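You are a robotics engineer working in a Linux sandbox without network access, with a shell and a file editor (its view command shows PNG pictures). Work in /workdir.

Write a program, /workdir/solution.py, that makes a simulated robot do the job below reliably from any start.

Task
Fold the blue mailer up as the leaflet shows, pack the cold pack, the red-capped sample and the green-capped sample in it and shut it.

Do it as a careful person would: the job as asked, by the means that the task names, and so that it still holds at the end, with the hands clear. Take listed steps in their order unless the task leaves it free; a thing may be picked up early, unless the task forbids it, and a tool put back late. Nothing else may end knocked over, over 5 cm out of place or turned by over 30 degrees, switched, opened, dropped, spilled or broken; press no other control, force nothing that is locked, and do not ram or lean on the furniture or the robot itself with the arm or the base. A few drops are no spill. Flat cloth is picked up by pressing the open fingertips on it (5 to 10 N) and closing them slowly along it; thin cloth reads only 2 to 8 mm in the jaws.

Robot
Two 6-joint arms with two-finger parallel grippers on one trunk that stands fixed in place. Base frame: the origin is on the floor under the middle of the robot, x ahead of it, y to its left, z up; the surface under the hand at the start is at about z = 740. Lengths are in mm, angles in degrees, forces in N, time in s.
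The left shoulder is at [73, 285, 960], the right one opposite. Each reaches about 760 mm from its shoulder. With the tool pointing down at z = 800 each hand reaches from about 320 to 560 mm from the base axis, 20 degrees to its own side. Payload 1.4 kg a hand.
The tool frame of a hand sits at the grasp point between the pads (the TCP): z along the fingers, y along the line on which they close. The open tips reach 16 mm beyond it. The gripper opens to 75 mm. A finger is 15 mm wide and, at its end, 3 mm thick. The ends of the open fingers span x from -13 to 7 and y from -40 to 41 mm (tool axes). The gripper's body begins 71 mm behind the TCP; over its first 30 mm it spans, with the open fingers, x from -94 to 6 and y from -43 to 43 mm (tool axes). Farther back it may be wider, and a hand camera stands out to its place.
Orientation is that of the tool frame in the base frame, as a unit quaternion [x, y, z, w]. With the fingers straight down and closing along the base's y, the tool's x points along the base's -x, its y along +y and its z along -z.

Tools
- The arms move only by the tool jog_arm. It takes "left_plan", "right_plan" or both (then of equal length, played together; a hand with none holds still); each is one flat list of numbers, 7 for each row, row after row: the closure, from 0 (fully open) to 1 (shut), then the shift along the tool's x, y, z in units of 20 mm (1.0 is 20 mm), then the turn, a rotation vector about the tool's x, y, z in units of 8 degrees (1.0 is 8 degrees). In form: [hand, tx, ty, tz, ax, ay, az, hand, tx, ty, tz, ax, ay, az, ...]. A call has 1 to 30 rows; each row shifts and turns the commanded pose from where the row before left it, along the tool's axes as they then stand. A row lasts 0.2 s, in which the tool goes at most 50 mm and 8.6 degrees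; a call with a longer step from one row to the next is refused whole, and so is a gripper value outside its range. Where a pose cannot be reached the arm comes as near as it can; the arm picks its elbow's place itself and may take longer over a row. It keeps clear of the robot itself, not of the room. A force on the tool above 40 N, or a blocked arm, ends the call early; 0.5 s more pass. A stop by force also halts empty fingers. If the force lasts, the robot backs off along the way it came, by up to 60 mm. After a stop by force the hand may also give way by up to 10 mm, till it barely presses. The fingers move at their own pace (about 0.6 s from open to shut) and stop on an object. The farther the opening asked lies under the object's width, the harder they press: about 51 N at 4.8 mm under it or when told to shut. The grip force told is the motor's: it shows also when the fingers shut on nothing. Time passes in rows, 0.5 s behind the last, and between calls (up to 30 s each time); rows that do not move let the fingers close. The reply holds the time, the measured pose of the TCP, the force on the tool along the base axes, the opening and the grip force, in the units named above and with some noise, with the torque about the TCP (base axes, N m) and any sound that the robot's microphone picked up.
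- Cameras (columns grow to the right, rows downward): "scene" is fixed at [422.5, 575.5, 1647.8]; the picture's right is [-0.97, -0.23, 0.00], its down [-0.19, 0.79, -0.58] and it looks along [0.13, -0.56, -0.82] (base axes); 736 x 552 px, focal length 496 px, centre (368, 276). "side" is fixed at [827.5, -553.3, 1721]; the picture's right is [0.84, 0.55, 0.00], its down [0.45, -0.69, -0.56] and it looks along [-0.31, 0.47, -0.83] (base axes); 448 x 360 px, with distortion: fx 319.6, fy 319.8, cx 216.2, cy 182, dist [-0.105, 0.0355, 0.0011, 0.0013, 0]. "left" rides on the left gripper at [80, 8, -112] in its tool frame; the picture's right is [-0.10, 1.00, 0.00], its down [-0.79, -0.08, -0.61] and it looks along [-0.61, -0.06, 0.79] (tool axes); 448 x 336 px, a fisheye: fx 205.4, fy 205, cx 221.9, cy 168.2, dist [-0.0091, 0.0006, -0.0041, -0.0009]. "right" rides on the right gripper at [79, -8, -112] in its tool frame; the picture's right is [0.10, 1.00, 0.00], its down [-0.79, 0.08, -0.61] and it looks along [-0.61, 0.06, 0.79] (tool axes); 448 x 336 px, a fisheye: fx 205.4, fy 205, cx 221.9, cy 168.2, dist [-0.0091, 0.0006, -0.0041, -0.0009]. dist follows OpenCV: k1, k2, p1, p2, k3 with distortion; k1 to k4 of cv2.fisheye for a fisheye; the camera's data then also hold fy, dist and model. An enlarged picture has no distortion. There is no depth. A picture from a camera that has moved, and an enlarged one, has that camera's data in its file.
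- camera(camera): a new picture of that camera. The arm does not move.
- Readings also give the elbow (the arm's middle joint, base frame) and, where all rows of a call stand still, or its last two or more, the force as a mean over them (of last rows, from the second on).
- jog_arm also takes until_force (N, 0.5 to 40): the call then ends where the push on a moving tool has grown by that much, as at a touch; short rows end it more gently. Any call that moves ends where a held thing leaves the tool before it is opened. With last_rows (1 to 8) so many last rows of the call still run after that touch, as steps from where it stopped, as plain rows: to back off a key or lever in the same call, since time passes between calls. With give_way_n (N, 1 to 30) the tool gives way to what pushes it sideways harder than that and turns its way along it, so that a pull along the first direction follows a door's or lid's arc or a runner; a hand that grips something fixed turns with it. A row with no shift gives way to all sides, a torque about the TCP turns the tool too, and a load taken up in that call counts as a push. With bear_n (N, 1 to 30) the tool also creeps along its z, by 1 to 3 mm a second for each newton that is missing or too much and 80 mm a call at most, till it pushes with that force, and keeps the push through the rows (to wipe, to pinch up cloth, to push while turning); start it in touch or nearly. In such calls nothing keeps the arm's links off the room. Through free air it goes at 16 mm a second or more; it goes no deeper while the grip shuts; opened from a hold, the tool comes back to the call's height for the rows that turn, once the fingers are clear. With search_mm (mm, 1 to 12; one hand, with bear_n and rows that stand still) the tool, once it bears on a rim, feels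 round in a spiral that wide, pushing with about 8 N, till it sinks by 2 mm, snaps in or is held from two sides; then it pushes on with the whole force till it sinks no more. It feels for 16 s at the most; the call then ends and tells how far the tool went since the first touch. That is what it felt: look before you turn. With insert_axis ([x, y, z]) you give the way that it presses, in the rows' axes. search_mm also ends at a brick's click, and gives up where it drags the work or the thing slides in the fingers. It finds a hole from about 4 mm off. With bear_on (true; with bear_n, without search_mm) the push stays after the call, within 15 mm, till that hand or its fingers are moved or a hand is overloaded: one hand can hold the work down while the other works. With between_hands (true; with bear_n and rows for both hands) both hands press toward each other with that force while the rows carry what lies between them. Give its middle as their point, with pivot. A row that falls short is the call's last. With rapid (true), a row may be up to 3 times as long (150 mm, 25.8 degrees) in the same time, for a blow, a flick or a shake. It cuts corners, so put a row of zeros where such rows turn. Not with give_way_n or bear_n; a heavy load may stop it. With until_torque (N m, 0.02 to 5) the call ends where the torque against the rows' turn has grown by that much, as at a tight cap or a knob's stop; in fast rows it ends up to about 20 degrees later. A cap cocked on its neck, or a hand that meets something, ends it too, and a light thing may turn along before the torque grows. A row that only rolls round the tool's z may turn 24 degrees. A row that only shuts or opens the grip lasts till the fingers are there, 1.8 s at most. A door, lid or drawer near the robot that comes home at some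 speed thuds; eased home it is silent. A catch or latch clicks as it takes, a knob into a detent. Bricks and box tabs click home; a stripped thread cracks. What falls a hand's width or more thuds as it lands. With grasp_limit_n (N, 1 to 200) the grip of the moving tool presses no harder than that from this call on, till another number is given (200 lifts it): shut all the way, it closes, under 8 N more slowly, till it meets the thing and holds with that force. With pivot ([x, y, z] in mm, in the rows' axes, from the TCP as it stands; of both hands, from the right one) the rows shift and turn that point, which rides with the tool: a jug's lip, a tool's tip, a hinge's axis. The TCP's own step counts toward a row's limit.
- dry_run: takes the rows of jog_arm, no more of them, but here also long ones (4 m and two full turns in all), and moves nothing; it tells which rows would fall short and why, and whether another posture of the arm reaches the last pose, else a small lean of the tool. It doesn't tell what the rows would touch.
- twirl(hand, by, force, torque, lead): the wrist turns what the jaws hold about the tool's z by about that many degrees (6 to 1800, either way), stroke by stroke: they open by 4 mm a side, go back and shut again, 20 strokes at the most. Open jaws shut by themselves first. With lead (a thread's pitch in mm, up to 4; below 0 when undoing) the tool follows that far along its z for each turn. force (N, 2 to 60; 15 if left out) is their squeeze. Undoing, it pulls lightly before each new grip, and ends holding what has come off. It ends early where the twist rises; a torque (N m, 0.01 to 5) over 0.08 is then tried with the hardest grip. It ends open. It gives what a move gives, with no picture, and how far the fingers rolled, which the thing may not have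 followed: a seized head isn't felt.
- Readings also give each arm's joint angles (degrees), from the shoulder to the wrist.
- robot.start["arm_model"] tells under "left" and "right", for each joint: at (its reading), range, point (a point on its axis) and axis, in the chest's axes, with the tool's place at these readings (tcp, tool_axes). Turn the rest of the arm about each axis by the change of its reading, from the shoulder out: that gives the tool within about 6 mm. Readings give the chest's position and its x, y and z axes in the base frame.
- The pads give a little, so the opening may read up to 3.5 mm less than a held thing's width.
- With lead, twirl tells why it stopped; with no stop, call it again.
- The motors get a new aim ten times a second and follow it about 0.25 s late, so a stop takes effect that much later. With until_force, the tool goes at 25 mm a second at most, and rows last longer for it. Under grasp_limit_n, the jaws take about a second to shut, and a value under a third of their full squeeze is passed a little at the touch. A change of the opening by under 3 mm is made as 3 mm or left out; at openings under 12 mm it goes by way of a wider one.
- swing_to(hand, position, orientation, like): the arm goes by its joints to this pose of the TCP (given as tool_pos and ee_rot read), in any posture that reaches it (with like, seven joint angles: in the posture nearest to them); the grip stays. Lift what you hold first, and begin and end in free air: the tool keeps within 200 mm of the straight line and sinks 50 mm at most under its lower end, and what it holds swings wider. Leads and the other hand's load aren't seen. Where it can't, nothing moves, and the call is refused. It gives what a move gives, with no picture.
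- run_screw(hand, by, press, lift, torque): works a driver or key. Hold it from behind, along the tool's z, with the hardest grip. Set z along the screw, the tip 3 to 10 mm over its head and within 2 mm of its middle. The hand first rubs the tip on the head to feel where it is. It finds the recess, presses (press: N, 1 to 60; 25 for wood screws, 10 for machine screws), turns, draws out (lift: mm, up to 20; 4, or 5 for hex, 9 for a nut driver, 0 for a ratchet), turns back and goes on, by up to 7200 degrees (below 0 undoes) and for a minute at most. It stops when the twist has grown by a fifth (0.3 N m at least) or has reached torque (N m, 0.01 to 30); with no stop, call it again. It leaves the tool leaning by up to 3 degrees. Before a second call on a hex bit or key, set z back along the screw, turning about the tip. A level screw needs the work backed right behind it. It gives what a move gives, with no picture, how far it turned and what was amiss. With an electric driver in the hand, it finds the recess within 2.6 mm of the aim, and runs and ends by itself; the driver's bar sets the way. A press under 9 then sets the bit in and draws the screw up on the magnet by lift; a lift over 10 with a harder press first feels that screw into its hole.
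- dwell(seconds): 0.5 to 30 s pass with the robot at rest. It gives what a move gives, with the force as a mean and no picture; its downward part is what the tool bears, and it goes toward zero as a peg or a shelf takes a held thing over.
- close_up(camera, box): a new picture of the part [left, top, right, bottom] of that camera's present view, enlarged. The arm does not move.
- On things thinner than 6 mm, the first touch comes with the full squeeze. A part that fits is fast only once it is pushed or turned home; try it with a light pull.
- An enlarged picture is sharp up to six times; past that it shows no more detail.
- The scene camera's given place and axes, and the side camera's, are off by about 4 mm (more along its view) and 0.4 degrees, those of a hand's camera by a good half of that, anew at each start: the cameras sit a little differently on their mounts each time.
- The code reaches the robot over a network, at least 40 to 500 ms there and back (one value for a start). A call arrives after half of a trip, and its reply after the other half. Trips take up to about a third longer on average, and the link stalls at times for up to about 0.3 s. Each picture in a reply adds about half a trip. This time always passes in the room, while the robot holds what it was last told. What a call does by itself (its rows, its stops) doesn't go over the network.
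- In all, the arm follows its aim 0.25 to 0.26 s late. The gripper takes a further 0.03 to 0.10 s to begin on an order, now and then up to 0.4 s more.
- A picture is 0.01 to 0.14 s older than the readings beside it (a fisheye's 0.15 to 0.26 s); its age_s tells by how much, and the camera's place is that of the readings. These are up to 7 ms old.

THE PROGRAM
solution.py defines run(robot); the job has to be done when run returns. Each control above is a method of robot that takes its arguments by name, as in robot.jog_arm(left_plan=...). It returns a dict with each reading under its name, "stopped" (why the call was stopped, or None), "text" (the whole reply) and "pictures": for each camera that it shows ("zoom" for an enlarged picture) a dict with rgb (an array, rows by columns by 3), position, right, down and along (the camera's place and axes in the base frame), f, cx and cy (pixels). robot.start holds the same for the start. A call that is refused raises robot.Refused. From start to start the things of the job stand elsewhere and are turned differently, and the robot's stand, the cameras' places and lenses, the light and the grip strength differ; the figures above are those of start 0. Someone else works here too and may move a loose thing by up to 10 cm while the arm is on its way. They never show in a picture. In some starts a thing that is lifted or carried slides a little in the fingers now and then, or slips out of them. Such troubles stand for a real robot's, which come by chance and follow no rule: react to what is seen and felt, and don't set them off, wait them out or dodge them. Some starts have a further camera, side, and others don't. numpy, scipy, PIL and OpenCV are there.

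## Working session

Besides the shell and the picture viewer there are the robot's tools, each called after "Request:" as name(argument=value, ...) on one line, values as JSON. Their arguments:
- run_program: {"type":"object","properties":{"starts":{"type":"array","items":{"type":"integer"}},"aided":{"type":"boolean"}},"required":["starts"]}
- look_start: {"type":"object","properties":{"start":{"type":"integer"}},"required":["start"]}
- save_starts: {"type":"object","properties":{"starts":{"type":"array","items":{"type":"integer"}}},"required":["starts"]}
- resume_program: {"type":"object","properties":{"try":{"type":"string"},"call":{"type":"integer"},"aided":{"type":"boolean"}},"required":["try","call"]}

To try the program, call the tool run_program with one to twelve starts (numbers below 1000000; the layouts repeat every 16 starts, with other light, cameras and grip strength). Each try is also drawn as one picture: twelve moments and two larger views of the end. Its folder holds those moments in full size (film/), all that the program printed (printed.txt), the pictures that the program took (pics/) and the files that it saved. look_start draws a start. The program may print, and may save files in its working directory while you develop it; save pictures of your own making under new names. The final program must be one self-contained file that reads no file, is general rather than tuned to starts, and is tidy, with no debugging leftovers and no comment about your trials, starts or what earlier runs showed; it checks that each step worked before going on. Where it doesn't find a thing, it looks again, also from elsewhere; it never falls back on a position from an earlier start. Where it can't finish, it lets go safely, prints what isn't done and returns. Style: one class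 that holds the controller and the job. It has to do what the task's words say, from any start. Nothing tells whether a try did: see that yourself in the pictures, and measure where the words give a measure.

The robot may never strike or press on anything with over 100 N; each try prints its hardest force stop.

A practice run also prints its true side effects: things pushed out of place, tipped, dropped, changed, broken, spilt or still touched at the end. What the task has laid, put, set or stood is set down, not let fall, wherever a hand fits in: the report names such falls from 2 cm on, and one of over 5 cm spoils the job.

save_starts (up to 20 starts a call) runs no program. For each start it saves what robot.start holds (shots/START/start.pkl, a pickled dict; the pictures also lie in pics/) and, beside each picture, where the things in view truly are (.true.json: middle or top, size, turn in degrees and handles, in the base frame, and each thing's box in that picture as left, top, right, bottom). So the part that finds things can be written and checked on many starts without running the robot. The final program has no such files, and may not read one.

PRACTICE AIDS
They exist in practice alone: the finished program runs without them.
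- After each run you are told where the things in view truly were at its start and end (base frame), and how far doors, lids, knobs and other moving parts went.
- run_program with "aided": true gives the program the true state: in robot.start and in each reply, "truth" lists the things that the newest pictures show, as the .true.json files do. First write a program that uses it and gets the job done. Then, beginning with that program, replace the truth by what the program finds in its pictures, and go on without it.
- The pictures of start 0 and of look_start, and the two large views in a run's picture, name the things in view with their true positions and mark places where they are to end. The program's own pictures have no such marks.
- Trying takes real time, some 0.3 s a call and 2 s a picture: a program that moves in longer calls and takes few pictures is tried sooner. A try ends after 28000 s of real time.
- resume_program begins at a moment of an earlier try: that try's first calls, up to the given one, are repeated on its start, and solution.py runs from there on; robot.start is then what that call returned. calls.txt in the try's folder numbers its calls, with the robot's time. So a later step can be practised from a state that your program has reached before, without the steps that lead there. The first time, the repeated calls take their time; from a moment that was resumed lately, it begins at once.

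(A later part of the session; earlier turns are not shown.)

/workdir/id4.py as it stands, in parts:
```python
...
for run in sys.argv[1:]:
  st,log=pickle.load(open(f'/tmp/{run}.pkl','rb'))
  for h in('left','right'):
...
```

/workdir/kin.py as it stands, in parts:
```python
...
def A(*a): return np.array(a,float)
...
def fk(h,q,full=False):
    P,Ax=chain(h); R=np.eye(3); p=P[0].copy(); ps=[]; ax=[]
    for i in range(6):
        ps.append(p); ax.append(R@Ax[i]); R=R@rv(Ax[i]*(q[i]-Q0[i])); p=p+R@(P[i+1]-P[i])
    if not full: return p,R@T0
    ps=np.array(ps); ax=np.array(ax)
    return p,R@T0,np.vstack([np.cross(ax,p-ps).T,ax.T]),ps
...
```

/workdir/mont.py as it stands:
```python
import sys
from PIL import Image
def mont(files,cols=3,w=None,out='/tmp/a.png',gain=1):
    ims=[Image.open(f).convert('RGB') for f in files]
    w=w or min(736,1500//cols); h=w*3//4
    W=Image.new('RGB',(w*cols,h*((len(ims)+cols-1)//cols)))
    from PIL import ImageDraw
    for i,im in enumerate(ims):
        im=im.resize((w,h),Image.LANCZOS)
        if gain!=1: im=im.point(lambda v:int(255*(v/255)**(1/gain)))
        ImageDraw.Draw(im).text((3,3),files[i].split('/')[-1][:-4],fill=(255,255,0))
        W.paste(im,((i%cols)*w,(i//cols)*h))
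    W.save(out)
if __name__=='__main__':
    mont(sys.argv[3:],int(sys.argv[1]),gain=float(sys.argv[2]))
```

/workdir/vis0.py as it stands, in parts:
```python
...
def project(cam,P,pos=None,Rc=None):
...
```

View /tmp/a.png

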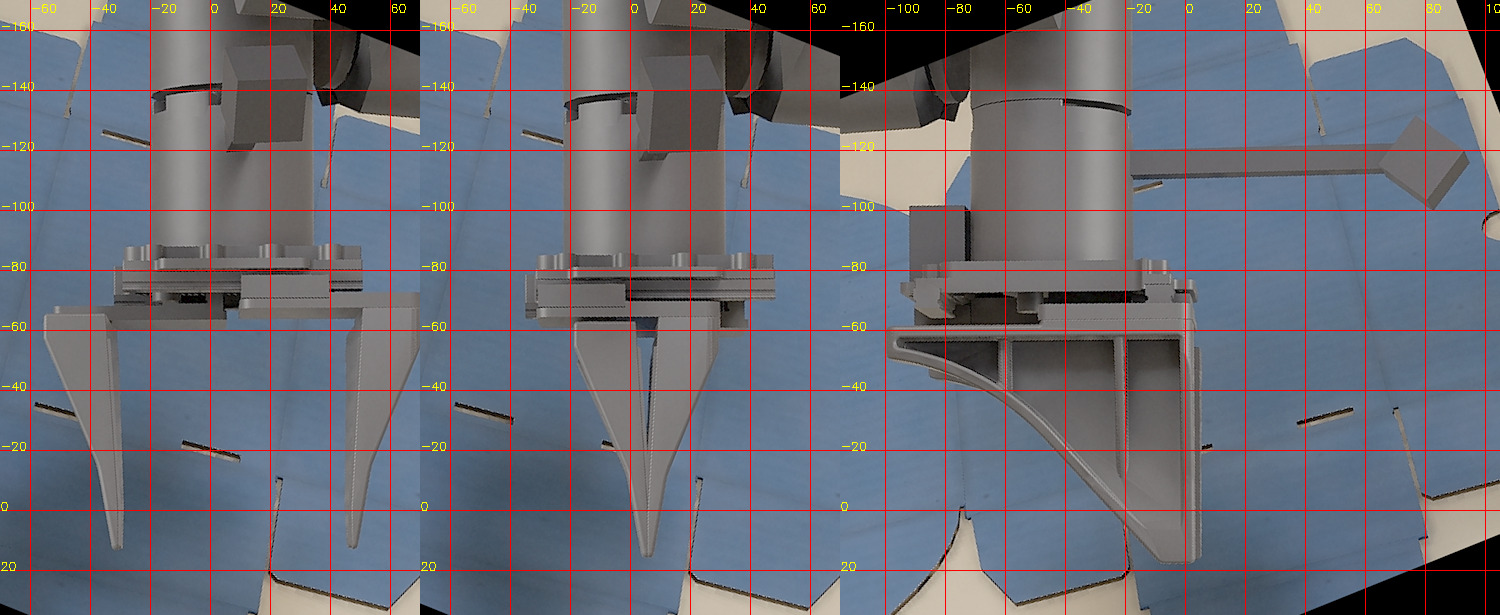

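```bash
cd /workdir
cat > core.py <<'E'
import cv2
import numpy as np
from scipy.optimize import least_squares
from scipy.spatial.transform import Rotation

HANDS = ("left", "right")
SIDE = {"left": 1, "right": -1}
TABLE = 740.0


def vec(*a):
    return np.array(a, float)


def turn(v):
    """Rotation matrix of a rotation vector in radians."""
    return cv2.Rodrigues(np.asarray(v, float))[0]


def log_turn(R):
    return Rotation.from_matrix(R).as_rotvec()


def about(axis, degrees):
    """Rotation (or a stack of them) about a coordinate axis."""
    a = np.radians(degrees)
    c, s = np.cos(a), np.sin(a)
    i, j = (axis + 1) % 3, (axis + 2) % 3
    R = np.zeros(np.shape(a) + (3, 3))
    R[..., axis, axis] = 1
    R[..., i, i] = R[..., j, j] = c
    R[..., j, i], R[..., i, j] = s, -s
    return R


def rx(a):
    return about(0, a)


def ry(a):
    return about(1, a)


def rz(a):
    return about(2, a)


def apply(R, v):
    return (R @ np.asarray(v, float)[..., None])[..., 0]


DOWN = np.diag([-1.0, 1.0, -1.0])

# Arm: joint axes and links with the upper arm upright and the forearm and the tool pointing ahead.
AXES = (2, 1, 1, 1, 2, 0)
LINKS = vec([20, 0, 41], [0, 0, 264], [245, 0, 60], [74, 0, 0], [35.3, 0, 0], [131, 0, -44])
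FLANGE = vec([0, 0, 1], [0, 1, 0], [-1, 0, 0])
LOW, HIGH = vec(-148, -88, -88, -88, -88, -118), vec(148, 118, 85, 88, 88, 118)


def forward(hand, q, joints=False):
    """Nominal tool pose at the joint angles q (degrees; may be a stack)."""
    p, R, places = vec(60, 300 * SIDE[hand], 919), np.eye(3), []
    for i in range(6):
        R = R @ about(AXES[i], q[..., i])
        p = p + R @ LINKS[i]
        places.append(p)
    return (p, R @ FLANGE, places) if joints else (p, R @ FLANGE)


def inverse(hand, p, R):
    """Nominal joint angles of a tool pose (may be a stack), and by how many degrees they keep within reach."""
    w = p - apply(R, (44, 0, 166.3)) - (60, 300 * SIDE[hand], 960)
    yaw = np.degrees(np.arctan2(w[..., 1], w[..., 0]))
    M = rz(-yaw) @ R @ FLANGE.T
    pitch = np.arctan2(-M[..., 2, 0], M[..., 0, 0])
    pitch = np.where(pitch < -2, pitch + 2 * np.pi, pitch)
    sway = np.degrees(np.arcsin(np.clip(M[..., 1, 0], -1, 1)))
    roll = np.degrees(np.arctan2(-M[..., 1, 2], M[..., 1, 1]))
    out, up = np.hypot(w[..., 0], w[..., 1]) - 20 - 74 * np.cos(pitch), w[..., 2] + 74 * np.sin(pitch)
    fore = np.hypot(245, 60)
    c = (out ** 2 + up ** 2 - 264 ** 2 - fore ** 2) / (2 * 264 * fore)
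    bend = np.arccos(np.clip(c, -1, 1))
    shoulder = np.degrees(np.arctan2(out, up) - np.arctan2(fore * np.sin(bend), 264 + fore * np.cos(bend)))
    elbow = np.degrees(bend - np.arctan2(245, 60))
    q = np.stack([yaw, shoulder, elbow, np.degrees(pitch) - shoulder - elbow, sway, roll], -1)
    room = np.minimum(np.minimum(q - LOW, HIGH - q).min(-1), np.where(c < 1, np.degrees(bend) - 12, -12 - 500 * (c - 1)))
    return q, room
E
cat > t1.py <<'E'
from core import *
import kin
rng=np.random.default_rng(0)
for h in HANDS:
    s=SIDE[h];q=vec(10,40,-10,50,20,-70)
    p,R=forward(h,q);print(inverse(h,p,R))
    a,B=kin.fk(h,np.radians([-s*q[0],q[1],q[2]+90,q[3],90+s*q[4],-s*q[5]]));print(p-a,np.abs(R-B).max())
E
python3 t1.py
```

```text
(array([ 10.,  40., -10.,  50.,  20., -70.]), np.float64(38.00000000000003))
[ 0.  0. -0.] 1.1102230246251565e-16
(array([ 10.,  40., -10.,  50.,  20., -70.]), np.float64(38.00000000000003))
[ 0.  0. -0.] 1.1102230246251565e-16
```

```bash
cd /workdir; cat > t2.py <<'E'
import pickle
from vis0 import *
log=pickle.load(open('runs/006_start6/log.pkl','rb'))
st=pickle.load(open('shots/6/start.pkl','rb'))
c0=st['pictures']['left'];p=np.array(st['left_tool_pos']);R=Rot.from_quat(st['left_ee_rot']).as_matrix()
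Rc=np.array([c0['right'],c0['down'],c0['along']]).T; mp=R.T@(c0['position']-p);mR=R.T@Rc
print(mp,mR*100)
outs=[]
for r,g in((log[-2],37.5),(log[-1],0)):
    c=r['pictures']['zoom'];Rz=np.array([c['right'],c['down'],c['along']]).T; print({k:v for k,v in c.items() if k!='rgb'})
    # tool pose implied by camera position with DOWN approx
    o=c['rgb'].copy()
    for dm,col in((A(0,0,0),(255,0,0)),(A(5,2.3,-6.3),(0,255,0))):
      for s in(1,-1):
        P=A([6,s*g,-13],[6,s*g,16],[6,s*(g+2),16],[6,s*(g+6),-13],[6,s*(g+23),-55])
        uv=project(c,P,mp+dm,DOWN.T@Rz if 0 else None) if 0 else project(c,P,mp+dm,mR)
        cv2.polylines(o,[uv.round().astype('i4')],False,col)
    outs.append(o)
cv2.imwrite('/tmp/a.png',np.hstack(outs)[...,::-1])
E
python3 t2.py
```

```text
[  78.7    7.8 -112.2] [[ -9.9 -78.8 -60.8]
 [ 99.5  -7.9  -6. ]
 [ -0.1 -61.1  79.2]]
{'position': array([253.9, 336.3, 969.4]), 'right': array([0.1, 1. , 0. ]), 'down': array([ 0.8, -0.1,  0.6]), 'along': array([ 0.6, -0. , -0.8]), 'f': 567.6, 'cx': 213.6, 'cy': 233.9, 'age_s': 0.234}
{'position': array([252.8, 336.7, 969.7]), 'right': array([0.1, 1. , 0. ]), 'down': array([ 0.8, -0.1,  0.6]), 'along': array([ 0.6, -0. , -0.8]), 'f': 567.6, 'cx': 213.6, 'cy': 233.9, 'age_s': 0.224}
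```

View /tmp/a.png

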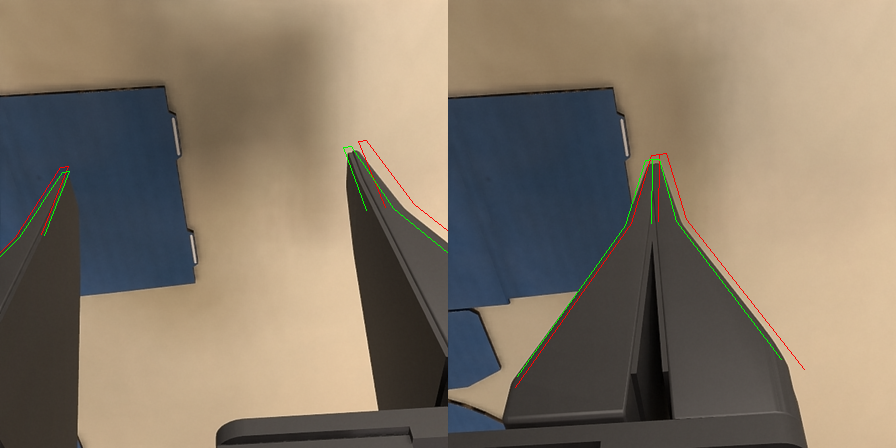

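```bash
cd /workdir; cat > ctl.py <<'E'
from core import *
import vis0, pickle, os, sys
from PIL import Image
np.set_printoptions(precision=1, suppress=True, linewidth=200)
TIP = vec(0, 0, 16)
class Trouble(Exception): pass
def frame(cam): return np.array([cam['right'],cam['down'],cam['along']]).T
def tool(z,x=(-1,0,0),y=None):
    z=vec(*z);z/=np.linalg.norm(z)
    if y is not None: x=np.cross(y,z)
    x=vec(*x);x=x-z*(x@z);x/=np.linalg.norm(x)
    return np.array([x,np.cross(z,x),z]).T
def sag(hand,q):
    p,R,pl=forward(hand,q,True)
    g=np.zeros(q.shape); c=p+apply(R,(-40,0,-90)); yaw=rz(q[...,0])
    ax=yaw[...,:,1]
    g[...,3]=np.sum(np.cross(c-pl[2],(0,0,-1))*ax,-1)/150
    g[...,4]=np.sum(np.cross(c-pl[3],(0,0,-1))*(yaw@ry(q[...,1:4].sum(-1)))[...,:,2],-1)/150
    return g
class Control:
    def __init__(s,robot):
        s.robot=robot; s.now=robot.start
        s.cal={h:np.zeros(22) for h in HANDS}
        s.friction={h:vec(.22,.9,.55,.5,.5,.45) for h in HANDS}; s.bias={h:np.zeros(6) for h in HANDS}
        s.want={};s.slip={};s.aim={};s.gap={};s.goal={}
        if 'left_tool_pos' in s.now:
          for h in HANDS: s.resync(h); s.gap[h]=75.
    def reading(s,h): return vec(*s.now[h+'_tool_pos']),Rotation.from_quat(s.now[h+'_ee_rot']).as_matrix()
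    def angles(s,h): return inverse(h,*s.reading(h))[0]
    def resync(s,h):
        s.aim[h]=s.reading(h); s.want[h]=s.angles(h); s.slip[h]=np.zeros(6); s.goal[h]=s.model(h,s.want[h],s.slip[h])
    def model(s,h,q,slip,x=None):
        x=s.cal[h] if x is None else x
        p,R=forward(h,q+x[:6]+x[18]*sag(h,q)-slip*x[[19,20,20,21,21,21]]); Q=turn(np.radians(x[9:12])); o=vec(400,0,TABLE)
        R=Q@R
        return apply(Q,p-o)+o+x[6:9]+apply(R,TIP),R
    def pose(s,h): return s.model(h,s.angles(h),s.slip[h])
    def solve(s,h,p,R):
        x=s.cal[h]; Q=turn(np.radians(x[9:12])); o=vec(400,0,TABLE)
        q,_=inverse(h,apply(Q.T,p-apply(R,TIP)-o-x[6:9])+o,Q.T@R)
        q=q-x[:6]-x[18]*sag(h,q)
        return q,np.minimum(_+8,inverse(h,*forward(h,q))[1])
    def swing(s,h,p,R):
        q,room=s.solve(h,p,R); a,B=forward(h,q)
        s.now=s.robot.swing_to(hand=h,position=a.tolist(),orientation=Rotation.from_matrix(B).as_quat().tolist())
        s.aim[h]=(a,B); s.want[h]=q; s.slip[h]=np.clip((q-s.angles(h))/s.friction[h],-1,1); s.goal[h]=(p,R)
    def move(s,speed=150,**paths):
        "paths: per hand a list of (tip, R, gap)"
        dense={h:[] for h in paths}; last={h:(*s.goal[h],s.gap[h]) for h in paths}
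        for k in range(max(map(len,paths.values()))):
            nxt={h:v[min(k,len(v)-1)] for h,v in paths.items()}
            w={h:log_turn(last[h][1].T@nxt[h][1]) for h in paths}
            n=max(1,*(int(np.ceil(max(np.linalg.norm(nxt[h][0]-last[h][0])/(speed*.2),np.degrees(np.linalg.norm(w[h]))/min(6,speed/8))-1e-6)) for h in paths))
            for h in paths:
                a,b=last[h],nxt[h]
                dense[h]+=[(a[0]+(b[0]-a[0])*t,a[1]@turn(w[h]*t),a[2]+(b[2]-a[2])*t) for t in np.arange(1,n+1)/n]
            last=nxt
        plans={};states={}
        for h,v in dense.items():
            q,room=s.solve(h,np.array([k[0] for k in v]),np.array([k[1] for k in v]))
            if room.min()<1: raise Trouble(f'{h} hand out of reach {room.min():.0f} {v[room.argmin()][0]} {q[room.argmin()]}')
            want,slip,(p,R)=s.want[h],s.slip[h],s.aim[h]; plans[h]=[]; states[h]=[]
            for qk,k in zip(q,v):
                slip=np.clip(slip+(qk-want)/.15,-1,1); want=qk
                a,B=forward(h,np.clip(qk+slip*(s.friction[h]+s.cal[h][[19,20,20,21,21,21]])+s.bias[h],LOW,HIGH))
                d=R.T@(a-p); w=log_turn(R.T@B)
                d*=min(1,49/(np.linalg.norm(d)+1e-9)); w*=min(1,np.radians(8.5)/(np.linalg.norm(w)+1e-9))
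                plans[h].append([1-k[2]/75,*(d/20),*(np.degrees(w)/8)]); p,R=p+R@d,R@turn(w)
                states[h].append((want,slip,(p,R),k))
        n=len(plans[h]); size=int(np.ceil(n/np.ceil(n/30)))
        for i in range(0,n,size):
            s.now=s.robot.jog_arm(**{h+'_plan':[float(x) for r in v[i:i+size] for x in r] for h,v in plans.items()})
            for h in plans:
                s.want[h],s.slip[h],s.aim[h],k=states[h][min(i+size,n)-1]; s.goal[h]=k[:2]; s.gap[h]=k[2]
            if s.now['stopped']:
                for h in plans: s.resync(h)
                raise Trouble('stopped: '+str(s.now['stopped']))
    def fit_arm(s,h,q,slip,pos,Rc,mp,mR):
        def res(x):
            p,R=s.model(h,q,slip,x); Rt=Rc@(turn(np.radians(x[15:18]))@mR).T; pt=pos+apply(Rt,TIP-mp-x[12:15])
            return np.r_[((pt-p)/.6).ravel(),(np.degrees(log_turn(Rt@R.transpose(0,2,1)))/.15).ravel(),(x-x0)/sd]
        x0=np.r_[np.zeros(18),.6,.18,.05,.08]; sd=np.r_[[3]*6,[6]*3,[1]*3,[4]*3,[.3]*3,.4,.06,.04,.04]
        r=least_squares(res,x0,loss='soft_l1',f_scale=2); s.cal[h]=r.x
        return r.fun[:len(q)*3].reshape(-1,3).std(0)*.6
SH={'right front ear':'rfe','left front ear':'lfe','right back ear':'rbe','left back ear':'lbe','front wall':'F','back wall':'B','left outer wall':'lo','right outer wall':'ro','left wall top':'lt','right wall top':'rt','left inner wall':'li','right inner wall':'ri','lid':'lid','tuck flap':'tuck','left lid wing':'lw','right lid wing':'rw'}
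class Dev(Control):
    def __init__(s,robot,load=None):
        super().__init__(robot); s.n=0; s.log=open('log.txt','w')
        s.cams=dict(robot.start['pictures'])
        if load: s.__dict__.update(pickle.load(open(load,'rb')))
        else: s.box()
    def save(s,name):
        pickle.dump({k:v for k,v in s.__dict__.items() if k not in('robot','log','n')},open(name+'.pkl','wb')); print('saved',name,'t',s.now['time_s'])
    def things(s): return {x['name']:x for x in s.now.get('truth',[])}
    def box(s):
        m=s.things().get('blue mailer')
        if m: s.c=vec(m['centre'][0],m['centre'][1],740); s.B=rz(m['yaw']+90)
    def K(s,p,R,gap=0,finger=0):
        R=s.B@R; return s.c+s.B@vec(*p)-R[:,1]*finger*gap/2,R,gap
    def say(s,tag='',hands=HANDS):
        t=s.things(); m=t.get('blue mailer',{}); o=f"{s.now['time_s']:.0f} {tag}"
        for h in hands:
            p,R=s.pose(h); o+=f" {h[0]}{s.B.T@(p-s.c)} e{p-s.goal[h][0]} F{np.array(s.now[h+'_force']).round().astype(int)}"
        o+=' '+' '.join(f"{v}={t['blue mailer '+k]['now']:.0f}" for k,v in SH.items() if 'blue mailer '+k in t and abs(t['blue mailer '+k]['now'])>.5)
        if m: o+=f" box{np.array(m['centre']).astype(int)} {m['yaw']+90:.0f} t{m.get('tilt')}"
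        o+=' '.join(l for l in s.now['text'].split('\n') if 'sound' in l or 'hear' in l)
        print(o,file=s.log,flush=True)
    def cu(s,n,P=(0,0,30),w=200,c='scene'):
        cam=s.cams[c]; P=s.c+s.B@vec(*P); u,v=vis0.project(cam,P); w=w*cam['f']/((P-cam['position'])@cam['along'])
        H,Wd=cam['rgb'].shape[:2]
        r=s.robot.close_up(camera=c,box=[max(0,int(u-w)),max(0,int(v-w*.75)),min(Wd,int(u+w)),min(H,int(v+w*.75))])
        s.n+=1; Image.fromarray(r['pictures']['zoom']['rgb']).save(f'v{s.n:02d}_{n}.png')
    def snap(s,n,c):
        r=s.robot.camera(camera=c); s.n+=1; Image.fromarray(r['pictures'][c]['rgb']).save(f'v{s.n:02d}_{n}.png')
    def oldcal(s,run):
        st,log=pickle.load(open(f'/tmp/{run}.pkl','rb'))
        for h in HANDS:
            D=[]
            for e in log:
                if 'fit' not in e or e['h']!=h: continue
                r=e['r'];p=np.array(r[h+'_tool_pos']);R=Rotation.from_quat(r[h+'_ee_rot']).as_matrix()
                q=inverse(h,p,R)[0]; qc=inverse(h,*e['cmd'])[0]; c=e['pic']
                D.append((q,np.clip((qc-q)/s.friction[h],-1,1),e['fit'][0],e['fit'][1],R.T@(c['position']-p),R.T@frame(c)))
            q,sl,pos,Rc,mp,mR=map(np.array,zip(*D))
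            print(h,s.fit_arm(h,q,sl,pos,Rc,mp.mean(0),Rotation.from_matrix(mR).mean().as_matrix()),s.cal[h].round(2).tolist(),file=s.log)
            s.resync(h)
E
cp /tmp/005_start6.pkl /tmp/005_start0.pkl runs/; sed -i "s#/tmp/{run}.pkl#/workdir/runs/{run}.pkl#" ctl.py
cat > solution.py <<'E'
import sys; sys.path.insert(0,'/workdir')
from ctl import *
def run(robot):
    d=Dev(robot); d.oldcal('005_start6'); K=d.K
    Rl=tool((.2,-.3,-1)); Rr=tool((0,.5,-1))
    d.swing('left',*K((0,40,120),Rl)[:2]); d.swing('right',*K((-97,-165,120),Rr)[:2]); d.say()
    d.move(left=[K((0,40,20),Rl)],right=[K((-97,-165,20),Rr)]); d.say()
    for z in(8,5,3,1,-1,-3,-8): d.move(30,left=[K((0,40,z),Rl)],right=[K((-97,-162,max(z,.5)),Rr)]); d.say(z)
    H=['right']
    for y in(157,153,149,145): d.move(20,right=[K((-97,-y,.5),Rr)]); d.say(y,H)
    d.snap('push','right')
    for z in(3,6,10,15,25): d.move(20,right=[K((-97,-145+z*.3,z),Rr)]); d.say(z,H)
    d.snap('lift','right')
    for y in(125,105,90,75,65):
        d.move(40,right=[K((-97,-y,30 if y>70 else 25),Rr)]); d.say(y,H)
        d.move(40,right=[K((-97,-150,30),Rr)]); d.say('back',H)
    d.now=robot.dwell(seconds=20); d.say('dwell',H)
    d.snap('end','right')
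E
```

```text
(no output)
```

Request:
run_program(starts=[6], aided=true)

```text
start 6: the program ran to its end; ended at 63 s after 33 calls; force stops 0; side effects: lab box is still touched; picture: runs/007_start6/film.png
truly, at the start (base frame, mm): blue mailer middle [399.0, 61.0, 741.0], turned -90.0 degrees; cold pack middle [406.0, 515.0, 748.0], turned 102.0 degrees; blue mailer inside top [403.0, 61.0, 743.0], turned -90.0 degrees; red-capped sample middle [334.0, -288.0, 748.0], turned -31.0 degrees; green-capped sample middle [502.0, -273.0, 748.0], turned -165.0 degrees; blue mailer left front ear middle [302.0, 184.0, 741.0], turned to -0.0 degrees (shut 90.0, open 0.0); blue mailer right front ear middle [302.0, -62.0, 741.0], turned to -0.0 degrees (shut 90.0, open 0.0); blue mailer front wall middle [301.0, 61.0, 741.0], turned to 0.0 degrees (shut 90.0, open 0.0); blue mailer left outer wall middle [399.0, 196.0, 741.0], turned to 0.0 degrees (shut 90.0, open 0.0); blue mailer left wall top middle [399.0, 236.0, 741.0], turned to 0.0 degrees (shut 90.0, open 0.0); blue mailer right outer wall middle [399.0, -74.0, 741.0], turned to 0.0 degrees (shut 90.0, open 0.0); blue mailer right wall top middle [399.0, -114.0, 741.0], turned to 0.0 degrees (shut 90.0, open 0.0); blue mailer left inner wall middle [399.0, 275.0, 741.0], turned to 0.0 degrees (shut 90.0, open 0.0); blue mailer right inner wall middle [399.0, -153.0, 741.0], turned to 0.0 degrees (shut 90.0, open 0.0); blue mailer left back ear middle [496.0, 184.0, 741.0], turned to 0.0 degrees (shut 90.0, open 0.0); blue mailer back wall middle [497.0, 61.0, 741.0], turned to -0.0 degrees (shut 90.0, open 0.0)
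truly, at the end (base frame, mm): blue mailer middle [399.0, 61.0, 741.0], turned -90.0 degrees; cold pack middle [406.0, 515.0, 748.0], turned 102.0 degrees; blue mailer inside top [403.0, 61.0, 743.0], turned -90.0 degrees; red-capped sample middle [334.0, -288.0, 748.0], turned -31.0 degrees; green-capped sample middle [502.0, -273.0, 748.0], turned -165.0 degrees; blue mailer right front ear middle [303.0, -62.0, 742.0], turned to 0.0 degrees (shut 90.0, open 0.0); blue mailer left outer wall middle [399.0, 196.0, 741.0], turned to 0.0 degrees (shut 90.0, open 0.0); blue mailer front wall middle [302.0, 61.0, 741.0], turned to 0.0 degrees (shut 90.0, open 0.0); blue mailer right wall top middle [399.0, -114.0, 742.0], turned to -0.0 degrees (shut 90.0, open 0.0); blue mailer right outer wall middle [399.0, -74.0, 741.0], turned to 0.0 degrees (shut 90.0, open 0.0); blue mailer back wall middle [497.0, 61.0, 741.0], turned to 0.0 degrees (shut 90.0, open 0.0); blue mailer left front ear middle [303.0, 183.0, 742.0], turned to 0.0 degrees (shut 90.0, open 0.0); blue mailer right inner wall middle [399.0, -153.0, 742.0], turned to -0.0 degrees (shut 90.0, open 0.0); blue mailer left back ear middle [496.0, 183.0, 741.0], turned to 0.0 degrees (shut 90.0, open 0.0); blue mailer left wall top middle [399.0, 235.0, 742.0], turned to -0.0 degrees (shut 90.0, open 0.0); blue mailer left inner wall middle [399.0, 275.0, 742.0], turned to -0.0 degrees (shut 90.0, open 0.0)
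truly, parts that move: blue mailer left front ear turns from 90 (shut) to 0 (open) degrees: -0 at the start, -0 to -0 on the way, 0 at the end; blue mailer right front ear turns from 90 (shut) to 0 (open) degrees: -0 at the start, -0 to -0 on the way, 0 at the end; blue mailer front wall turns from 90 (shut) to 0 (open) degrees: 0 at the start, 0 to 0 on the way, 0 at the end; blue mailer left outer wall turns from 90 (shut) to 0 (open) degrees: 0 at the start, 0 to 0 on the way, 0 at the end; blue mailer left wall top turns from 90 (shut) to 0 (open) degrees: 0 at the start, 0 to 0 on the way, -0 at the end; blue mailer right outer wall turns from 90 (shut) to 0 (open) degrees: 0 at the start, 0 to 0 on the way, 0 at the end; blue mailer right wall top turns from 90 (shut) to 0 (open) degrees: 0 at the start, 0 to 0 on the way, -0 at the end; blue mailer left inner wall turns from 90 (shut) to 0 (open) degrees: 0 at the start, 0 to 0 on the way, -0 at the end
```

```bash
cd /workdir; cat $(ls -d runs/0*_start*/ | tail -1)log.txt
```

```text
left [0.3 0.4 0.4] [0.38, 1.14, 0.57, 0.72, 0.3, 0.06, 8.33, -2.31, 6.92, 0.11, -1.53, -0.65, 5.01, 2.45, -6.24, 0.12, -0.06, -0.03, 0.6, 0.15, 0.05, 0.08]
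right [0.6 0.5 0.4] [1.35, 0.55, -0.27, -2.05, -3.23, -1.35, -4.11, 1.44, 2.55, -0.08, -0.35, -0.68, 2.08, -0.74, -5.08, 0.06, -0.19, -0.0, 0.4, 0.15, 0.04, 0.09]
3  l[  1.7  38.3 124.8] e[ 1.7 -1.7  4.8] F[ 0 -1  1] r[ -94.1 -164.5  124.2] e[2.9 0.5 4.2] F[0 0 2]  box[399  61 741] 0 t0
4  l[-1.7 40.9 17.7] e[-1.7  0.9 -2.3] F[-4  0  2] r[ -99.2 -166.5   17.7] e[-2.2 -1.5 -2.3] F[ 0 -1  2]  box[399  61 741] 0 t0
6 8 l[-3.  40.3  6.5] e[-3.   0.3 -1.5] F[-2  1  4] r[-101.  -164.2    5.4] e[-4.  -2.2 -2.6] F[ 0 -2  2]  box[399  61 741] 0 t0
6 5 l[-2.8 41.1  3.4] e[-2.8  1.1 -1.6] F[1 0 3] r[-101.3 -164.     2.3] e[-4.3 -2.  -2.7] F[0 0 1]  box[399  61 741] 0 t0
7 3 l[-3.1 40.6  3.3] e[-3.1  0.6  0.3] F[0 0 3] r[-101.3 -163.6   -0.1] e[-4.3 -1.6 -3.1] F[-1  0  2]  box[399  61 741] 0 t0
8 1 l[-2.9 40.4  3.3] e[-2.9  0.4  2.3] F[2 0 5] r[-101.  -163.3   -0.9] e[-4.  -1.3 -1.9] F[0 0 4]  box[399  61 741] 0 t0
9 -1 l[-3.  40.4  3. ] e[-3.   0.4  4. ] F[-1  1  6] r[-101.  -163.3   -0.8] e[-4.  -1.3 -1.3] F[-1  0  3]  box[399  61 741] 0 t0
10 -3 l[-2.8 40.6  2.8] e[-2.8  0.6  5.8] F[-1  1  7] r[-101.  -163.3   -0.8] e[-4.  -1.3 -1.3] F[-1 -1  3]  box[399  61 741] 0 t0
11 -8 l[-3.2 39.8  2.3] e[-3.2 -0.2 10.3] F[-3  2 11] r[-101.  -163.3   -0.8] e[-4.  -1.3 -1.3] F[ 0 -1  4]  box[399  61 741] 0 t0
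12 157 r[ -98.5 -158.    -1. ] e[-1.5 -1.  -1.5] F[-4 -2  3]  box[399  61 741] 0 t0
13 153 r[ -98.1 -153.9   -1. ] e[-1.1 -0.9 -1.5] F[-3 -2  3]  box[399  61 741] 0 t0
14 149 r[ -98.2 -153.5   -0.9] e[-1.2 -4.5 -1.4] F[-4 -5  3]  box[399  61 741] 0 t0
14 145 r[ -98.4 -153.1   -0.9] e[-1.4 -8.1 -1.4] F[-2 -7  6]  box[399  61 741] 0 t0
16 3 r[ -97.9 -153.    -0.8] e[-0.9 -8.9 -3.8] F[ 1 -4 -2]  box[399  61 741] 0 t0
16 6 r[ -99.2 -150.1    2.8] e[-2.2 -6.9 -3.2] F[ 2  0 -3]  box[399  61 741] 0 t0
17 10 r[ -96.1 -146.     7.2] e[ 0.9 -4.  -2.8] F[ 0 -1 -2]  box[399  61 741] 0 t0
18 15 r[ -94.7 -143.3   12.5] e[ 2.3 -2.8 -2.5] F[ 0  0 -4]  box[399  61 741] 0 t0
20 25 r[ -93.6 -139.9   23.1] e[ 3.4 -2.4 -1.9] F[ 0 -1 -1]  box[399  61 741] 0 t0
21 125 r[ -94.3 -126.9   28. ] e[ 2.7 -1.9 -2. ] F[ 0  0 -2]  box[399  61 741] 0 t0
23 back r[ -98.7 -150.3   29.1] e[-1.7 -0.3 -0.9] F[ 1  2 -2]  box[399  61 741] 0 t0
24 105 r[ -98.4 -105.7   28.7] e[-1.4 -0.7 -1.3] F[-3 -3  2]  box[399  61 741] 0 t0
26 back r[ -97.7 -150.4   29.2] e[-0.7 -0.4 -0.8] F[ 2  2 -2]  box[399  61 741] 0 t0
28 90 r[-99.  -90.5  27.9] e[-2.  -0.5 -2.1] F[-2 -2  2]  box[399  61 741] 0 t0
31 back r[ -97.4 -149.6   28.7] e[-0.4  0.4 -1.3] F[ 5  1 -3]  box[399  61 741] 0 t0
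33 75 r[-96.8 -75.   29.8] e[ 0.2 -0.  -0.2] F[-3 -1  2]  box[399  61 741] 0 t0
36 back r[ -97.2 -150.    28.5] e[-0.2  0.  -1.5] F[ 0  2 -1]  box[399  61 741] 0 t0
39 65 r[-95.5 -64.7  23.8] e[ 1.5  0.3 -1.2] F[-4 -2  2]  box[399  61 741] 0 t0
42 back r[ -97.2 -151.5   28.7] e[-0.2 -1.5 -1.3] F[ 3  1 -2]  box[399  61 741] 0 t0
62 dwell r[ -98.2 -152.2   29.3] e[-1.2 -2.2 -0.7] F[ 3  2 -2]  box[399  61 741] 0 t0
```

```bash
cd /workdir; cat > solution.py <<'E'
import sys; sys.path.insert(0,'/workdir')
from ctl import *
def run(robot):
    d=Dev(robot); d.oldcal('005_start6'); K=d.K
    Rl=tool((.2,-.3,-1)); Rr=tool((0,.5,-1))
    d.swing('left',*K((0,60,120),Rl)[:2]); d.swing('right',*K((-97,-165,120),Rr)[:2])
    d.move(left=[K((0,60,20),Rl)],right=[K((-97,-165,30),Rr)])
    d.move(30,left=[K((0,60,-8),Rl)]); d.say()
    H=['right']
    def zoom(n):
        r=robot.close_up(camera='right',box=[140,110,300,230]); d.n+=1; Image.fromarray(r['pictures']['zoom']['rgb']).save(f'v{d.n:02d}_{n}.png')
    for tilt,gap,push in((10,0,4),(10,60,4),(25,60,4),(45,60,4),(25,60,10),(45,60,12),(60,60,12)):
        R=rx(tilt)@DOWN; k=lambda y,z:K((-97,-y,z),R,gap,-1)
        d.move(right=[k(165,30)]); d.move(60,right=[k(162,8),k(160,1)])
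        d.move(20,right=[k(153-push,1)]); d.say(f'{tilt} {gap} {push} push',H)
        d.move(10,right=[k(153-push,4)]); d.say('',H)
        d.move(10,right=[k(153-push,7)]); d.say('',H); zoom(f'{tilt}_{gap}_{push}')
        d.move(10,right=[k(149,15)]); d.say('',H)
        d.move(60,right=[k(165,30)])
        a=d.things()['blue mailer right front ear']['now']
        if a>1: d.move(60,right=[k(165,80),k(130,80),k(135,2),k(135,30),k(165,30)]); d.say('flat',H)
E
```

```text
(no output)
```

Request:
run_program(starts=[6], aided=true)

```text
start 6: the program ran to its end; ended at 75 s after 61 calls; force stops 0; side effects: lab box is still touched; picture: runs/008_start6/film.png
truly, at the start (base frame, mm): blue mailer middle [399.0, 61.0, 741.0], turned -90.0 degrees; cold pack middle [406.0, 515.0, 748.0], turned 102.0 degrees; blue mailer inside top [403.0, 61.0, 743.0], turned -90.0 degrees; red-capped sample middle [334.0, -288.0, 748.0], turned -31.0 degrees; green-capped sample middle [502.0, -273.0, 748.0], turned -165.0 degrees; blue mailer left front ear middle [302.0, 184.0, 741.0], turned to -0.0 degrees (shut 90.0, open 0.0); blue mailer right front ear middle [302.0, -62.0, 741.0], turned to -0.0 degrees (shut 90.0, open 0.0); blue mailer front wall middle [301.0, 61.0, 741.0], turned to 0.0 degrees (shut 90.0, open 0.0); blue mailer left outer wall middle [399.0, 196.0, 741.0], turned to 0.0 degrees (shut 90.0, open 0.0); blue mailer left wall top middle [399.0, 236.0, 741.0], turned to 0.0 degrees (shut 90.0, open 0.0); blue mailer right outer wall middle [399.0, -74.0, 741.0], turned to 0.0 degrees (shut 90.0, open 0.0); blue mailer right wall top middle [399.0, -114.0, 741.0], turned to 0.0 degrees (shut 90.0, open 0.0); blue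 mailer left inner wall middle [399.0, 275.0, 741.0], turned to 0.0 degrees (shut 90.0, open 0.0); blue mailer right inner wall middle [399.0, -153.0, 741.0], turned to 0.0 degrees (shut 90.0, open 0.0); blue mailer left back ear middle [496.0, 184.0, 741.0], turned to 0.0 degrees (shut 90.0, open 0.0); blue mailer back wall middle [497.0, 61.0, 741.0], turned to -0.0 degrees (shut 90.0, open 0.0)
truly, at the end (base frame, mm): blue mailer middle [397.0, 62.0, 741.0], turned -93.0 degrees; cold pack middle [406.0, 515.0, 748.0], turned 102.0 degrees; blue mailer inside top [401.0, 62.0, 743.0], turned -93.0 degrees; red-capped sample middle [334.0, -288.0, 748.0], turned -31.0 degrees; green-capped sample middle [502.0, -273.0, 748.0], turned -165.0 degrees; blue mailer left outer wall middle [404.0, 197.0, 741.0], turned to 0.0 degrees (shut 90.0, open 0.0); blue mailer right front ear middle [294.0, -55.0, 742.0], turned to 0.1 degrees (shut 90.0, open 0.0); blue mailer right wall top middle [387.0, -113.0, 742.0], turned to -0.0 degrees (shut 90.0, open 0.0); blue mailer left front ear middle [307.0, 189.0, 742.0], turned to 0.0 degrees (shut 90.0, open 0.0); blue mailer right outer wall middle [390.0, -73.0, 741.0], turned to 0.0 degrees (shut 90.0, open 0.0); blue mailer front wall middle [299.0, 67.0, 742.0], turned to 0.0 degrees (shut 90.0, open 0.0); blue mailer left wall top middle [406.0, 236.0, 742.0], turned to -0.0 degrees (shut 90.0, open 0.0); blue mailer right inner wall middle [385.0, -152.0, 742.0], turned to -0.0 degrees (shut 90.0, open 0.0); blue mailer left back ear middle [500.0, 179.0, 742.0], turned to 0.0 degrees (shut 90.0, open 0.0); blue mailer back wall middle [495.0, 56.0, 741.0], turned to 0.0 degrees (shut 90.0, open 0.0); blue mailer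 left inner wall middle [408.0, 276.0, 742.0], turned to -0.0 degrees (shut 90.0, open 0.0)
truly, parts that move: blue mailer left front ear turns from 90 (shut) to 0 (open) degrees: -0 at the start, -0 to -0 on the way, 0 at the end; blue mailer right front ear turns from 90 (shut) to 0 (open) degrees: -0 at the start, -0 to 4.5 on the way, 0.1 at the end; blue mailer front wall turns from 90 (shut) to 0 (open) degrees: 0 at the start, 0 to 0.1 on the way, 0 at the end; blue mailer left outer wall turns from 90 (shut) to 0 (open) degrees: 0 at the start, 0 to 0 on the way, 0 at the end; blue mailer left wall top turns from 90 (shut) to 0 (open) degrees: 0 at the start, 0 to 0 on the way, -0 at the end; blue mailer right outer wall turns from 90 (shut) to 0 (open) degrees: 0 at the start, 0 to 0 on the way, 0 at the end; blue mailer right wall top turns from 90 (shut) to 0 (open) degrees: 0 at the start, 0 to 0 on the way, -0 at the end; blue mailer left inner wall turns from 90 (shut) to 0 (open) degrees: 0 at the start, 0 to 0 on the way, -0 at the end
```

```bash
cd /workdir; R=$(ls -d runs/0*_start*/ | tail -1); tail -n +3 ${R}log.txt; python3 mont.py 4 1.6 ${R}v*.png
```

```text
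6  l[-3.3 59.4  2.2] e[-3.3 -0.6 10.2] F[-1  2 10] r[ -99.2 -166.1   27.8] e[-2.2 -1.1 -2.2] F[0 0 2]  box[399  61 741] 0 t0
10 10 0 4 push r[ -99.2 -153.4   -1.1] e[-2.2 -4.4 -2.1] F[-3 -3  1]  box[399  61 741] 0 t0
11  r[ -99.4 -153.4    0.8] e[-2.4 -4.4 -3.2] F[-1 -1 -2]  box[399  61 741] 0 t0
12  r[ -95.3 -150.5    6.1] e[ 1.7 -1.5 -0.9] F[-1  0 -2]  box[399  61 741] 0 t0
14  r[ -95.  -150.4   13.4] e[ 2.  -1.4 -1.6] F[ 0  1 -2]  box[399  61 741] 0 t0
18 10 60 4 push r[ -98.8 -122.3    4.6] e[-1.8 -2.9 -1.6] F[-5 -4  1]  box[399  61 741] 0 t0
19  r[ -98.3 -121.7    7.4] e[-1.3 -2.2 -1.8] F[-1 -1 -2]  box[399  61 741] 0 t0
20  r[ -96.8 -119.8   11.4] e[ 0.2 -0.3 -0.8] F[ 1  0 -2]  box[399  61 741] 0 t0
22  r[ -96.1 -119.5   19.8] e[ 0.9  0.  -0.4] F[ 0  0 -3]  box[399  61 741] 0 t0
27 25 60 4 push r[ -95.5 -124.9   11.8] e[ 1.5 -3.  -1.9] F[-4 -3  1]  box[399  61 741] 0 t0
28  r[ -96.3 -124.1   15.4] e[ 0.7 -2.3 -1.3] F[ 1  1 -4] rfe=1 box[399  61 741] 0 t0
29  r[ -95.8 -122.4   18.9] e[ 1.2 -0.6 -0.8] F[ 1 -1 -2] rfe=1 box[399  61 741] 0 t0
31  r[ -95.9 -122.    27.7] e[ 1.1 -0.2  0. ] F[ 1 -1 -3] rfe=1 box[399  61 741] 0 t0
37 flat r[ -97.5 -138.2   43.6] e[-0.5 -0.3  1. ] F[ 4  3 -2] rfe=1 box[399  61 741] 0 t0
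41 45 60 4 push r[ -96.8 -131.1   21.4] e[ 0.2 -3.3 -0.8] F[-2 -2  2] rfe=1 box[399  61 741] 0 t0
42  r[ -95.9 -129.8   24.3] e[ 1.1 -2.  -0.9] F[ 0  0 -2] rfe=1 box[399  61 741] 0 t0
43  r[ -95.2 -127.8   27.2] e[ 1.8  0.  -1. ] F[ 0  0 -2] rfe=1 box[399  61 741] 0 t0
45  r[ -95.2 -127.9   35.8] e[ 1.8 -0.1 -0.4] F[ 0  0 -3] rfe=1 box[399  61 741] 0 t0
50 25 60 10 push r[ -96.2 -124.1   11.2] e[ 0.8 -8.3 -2.5] F[-2 -6  4]  box[399  61 741] 0 t0
52  r[ -95.5 -124.    12.5] e[ 1.5 -8.2 -4.1] F[ 2 -2 -3] rfe=1 box[399  61 741] 0 t0
52  r[ -95.5 -123.7   15.7] e[ 1.5 -7.9 -4. ] F[ 0 -2 -4] rfe=4 box[399  61 741] 0 t0
54  r[ -95.7 -123.3   27.3] e[ 1.3 -1.5 -0.3] F[ 3  1 -2] rfe=1 box[399  61 741] 0 t0
60 45 60 12 push r[ -96.6 -126.5   21.4] e[ 0.4 -6.7 -0.8] F[-1 -7  4]  box[398  61 741] -2 t0
61  r[ -97.4 -126.1   21.2] e[-0.4 -6.3 -4.1] F[ 0 -5 -2]  box[398  61 741] -2 t0
62  r[ -97.4 -123.2   25.3] e[-0.4 -3.4 -2.9] F[ 0 -1 -2]  box[398  61 741] -2 t0
64  r[ -93.9 -127.1   36.1] e[ 3.1  0.7 -0.1] F[ 3  1 -3]  box[398  61 741] -2 t0
70 60 60 12 push r[ -98.3 -131.6   26.6] e[-1.3 -5.6 -0.3] F[-1 -6  4]  box[397  62 741] -3 t0
71  r[ -99.8 -131.    27. ] e[-2.8 -5.  -3. ] F[ 2 -3 -6]  box[397  62 741] -3 t0
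72  r[ -99.7 -129.9   29.1] e[-2.7 -3.9 -3.9] F[ 2 -2 -3]  box[397  62 741] -3 t0
74  r[ -98.5 -134.    40.7] e[-1.5  0.  -0.2] F[-2  2  0]  box[397  62 741] -3 t0
```

View /tmp/a.png

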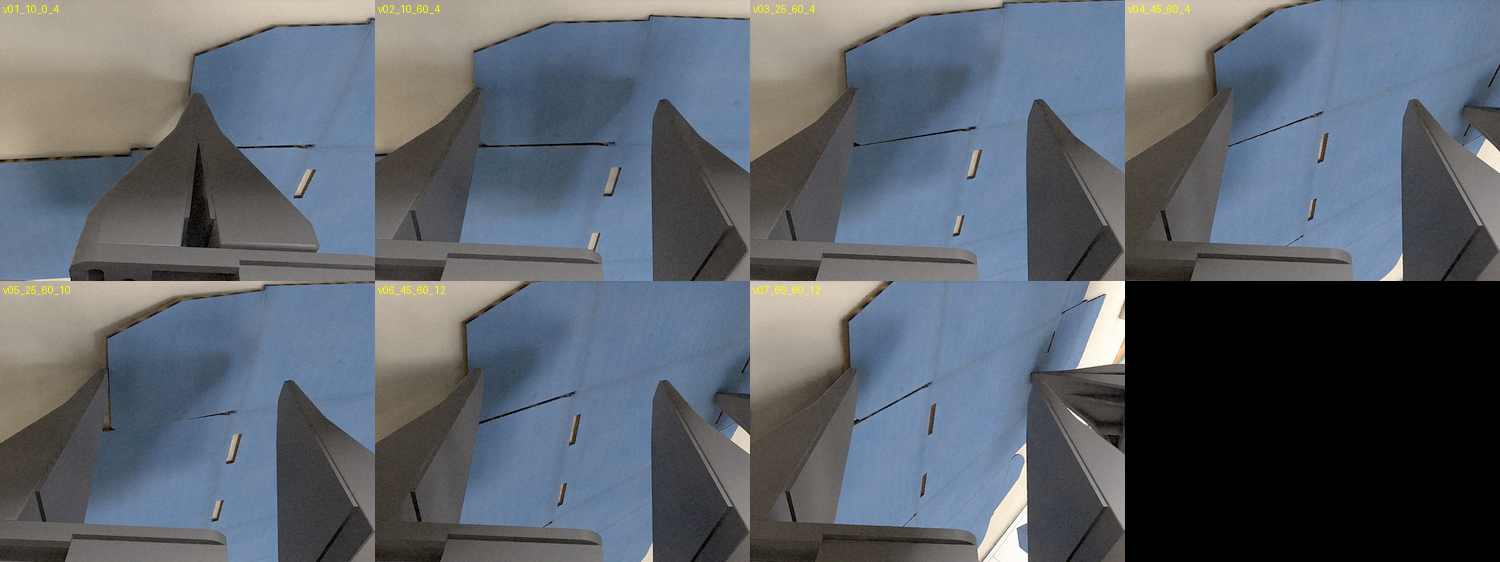

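```bash
cd /workdir; cat > solution.py <<'E'
import sys; sys.path.insert(0,'/workdir')
from ctl import *
def run(robot):
    d=Dev(robot); d.oldcal('005_start6'); K=d.K
    Rl=tool((.2,-.3,-1)); Rr=tool((0,.5,-1))
    d.swing('left',*K((-97,60,120),Rl)[:2]); d.swing('right',*K((-97,-165,120),Rr)[:2])
    d.move(left=[K((-97,60,20),Rl)],right=[K((-97,-165,30),Rr)])
    d.move(30,left=[K((-97,60,-12),Rl)]); d.say()
    H=['right']
    def zoom(n):
        r=robot.close_up(camera='right',box=[140,110,300,230]); d.n+=1; Image.fromarray(r['pictures']['zoom']['rgb']).save(f'v{d.n:02d}_{n}.png')
    R=rx(22)@DOWN; k=lambda y,z:K((-97,-y,z),R,70,-1); push=16
    d.move(right=[k(165,30)]); d.move(60,right=[k(162,8),k(160,1)])
    d.move(20,right=[k(153-push,1)]); d.say(f'push',H)
    for z in(4,7,10,13,16,20,25,30):
        d.move(10,right=[k(96-push+np.sqrt(57**2-z*z),z)]); d.say(z,H)
        if z in(10,20,30): zoom(z)
    d.move(20,right=[k(140,20)]); d.say('under',H)
    for y in(125,110,95,80,70):
        d.move(40,right=[k(y,25)]); d.say(y,H); zoom(y)
        d.move(40,right=[k(min(140,y+35),20)]); d.say('back',H)
    d.now=robot.dwell(seconds=20); d.say('dwell',H)
E
```

```text
(no output)
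```

Request:
run_program(starts=[6], aided=true)

```text
start 6: the program ran to its end; ended at 60 s after 35 calls; force stops 0; side effects: lab box front is still touched; picture: runs/009_start6/film.png
truly, at the start (base frame, mm): blue mailer middle [399.0, 61.0, 741.0], turned -90.0 degrees; cold pack middle [406.0, 515.0, 748.0], turned 102.0 degrees; blue mailer inside top [403.0, 61.0, 743.0], turned -90.0 degrees; red-capped sample middle [334.0, -288.0, 748.0], turned -31.0 degrees; green-capped sample middle [502.0, -273.0, 748.0], turned -165.0 degrees; blue mailer left front ear middle [302.0, 184.0, 741.0], turned to -0.0 degrees (shut 90.0, open 0.0); blue mailer right front ear middle [302.0, -62.0, 741.0], turned to -0.0 degrees (shut 90.0, open 0.0); blue mailer front wall middle [301.0, 61.0, 741.0], turned to 0.0 degrees (shut 90.0, open 0.0); blue mailer left outer wall middle [399.0, 196.0, 741.0], turned to 0.0 degrees (shut 90.0, open 0.0); blue mailer left wall top middle [399.0, 236.0, 741.0], turned to 0.0 degrees (shut 90.0, open 0.0); blue mailer right outer wall middle [399.0, -74.0, 741.0], turned to 0.0 degrees (shut 90.0, open 0.0); blue mailer right wall top middle [399.0, -114.0, 741.0], turned to 0.0 degrees (shut 90.0, open 0.0); blue mailer left inner wall middle [399.0, 275.0, 741.0], turned to 0.0 degrees (shut 90.0, open 0.0); blue mailer right inner wall middle [399.0, -153.0, 741.0], turned to 0.0 degrees (shut 90.0, open 0.0); blue mailer left back ear middle [496.0, 184.0, 741.0], turned to 0.0 degrees (shut 90.0, open 0.0); blue mailer back wall middle [497.0, 61.0, 741.0], turned to -0.0 degrees (shut 90.0, open 0.0)
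truly, at the end (base frame, mm): blue mailer middle [399.0, 60.0, 742.0], turned -90.0 degrees; cold pack middle [406.0, 515.0, 748.0], turned 102.0 degrees; blue mailer inside top [403.0, 60.0, 743.0], turned -90.0 degrees; red-capped sample middle [334.0, -288.0, 748.0], turned -31.0 degrees; green-capped sample middle [502.0, -273.0, 748.0], turned -165.0 degrees; blue mailer left front ear middle [303.0, 183.0, 742.0], turned to 0.1 degrees (shut 90.0, open 0.0); blue mailer right front ear middle [303.0, -63.0, 742.0], turned to -0.0 degrees (shut 90.0, open 0.0); blue mailer front wall middle [302.0, 60.0, 741.0], turned to 0.0 degrees (shut 90.0, open 0.0); blue mailer right outer wall middle [399.0, -75.0, 742.0], turned to -0.0 degrees (shut 90.0, open 0.0); blue mailer left outer wall middle [399.0, 195.0, 742.0], turned to 0.0 degrees (shut 90.0, open 0.0); blue mailer right wall top middle [399.0, -115.0, 742.0], turned to 0.0 degrees (shut 90.0, open 0.0); blue mailer left wall top middle [399.0, 235.0, 742.0], turned to -0.0 degrees (shut 90.0, open 0.0); blue mailer right inner wall middle [399.0, -154.0, 742.0], turned to 0.0 degrees (shut 90.0, open 0.0); blue mailer left inner wall middle [399.0, 274.0, 742.0], turned to -0.0 degrees (shut 90.0, open 0.0); blue mailer right back ear middle [496.0, -63.0, 742.0], turned to -0.0 degrees (shut 90.0, open 0.0); blue mailer left back ear middle [496.0, 183.0, 742.0], turned to -0.0 degrees (shut 90.0, open 0.0)
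truly, parts that move: blue mailer left front ear turns from 90 (shut) to 0 (open) degrees: -0 at the start, -0 to 0.1 on the way, 0.1 at the end; blue mailer right front ear turns from 90 (shut) to 0 (open) degrees: -0 at the start, -0 to 8.4 on the way, -0 at the end; blue mailer front wall turns from 90 (shut) to 0 (open) degrees: 0 at the start, 0 to 0 on the way, 0 at the end; blue mailer left outer wall turns from 90 (shut) to 0 (open) degrees: 0 at the start, 0 to 0 on the way, 0 at the end; blue mailer left wall top turns from 90 (shut) to 0 (open) degrees: 0 at the start, 0 to 0 on the way, -0 at the end; blue mailer right outer wall turns from 90 (shut) to 0 (open) degrees: 0 at the start, 0 to 0 on the way, -0 at the end; blue mailer right wall top turns from 90 (shut) to 0 (open) degrees: 0 at the start, 0 to 0 on the way, 0 at the end; blue mailer left inner wall turns from 90 (shut) to 0 (open) degrees: 0 at the start, 0 to 0 on the way, -0 at the end
```

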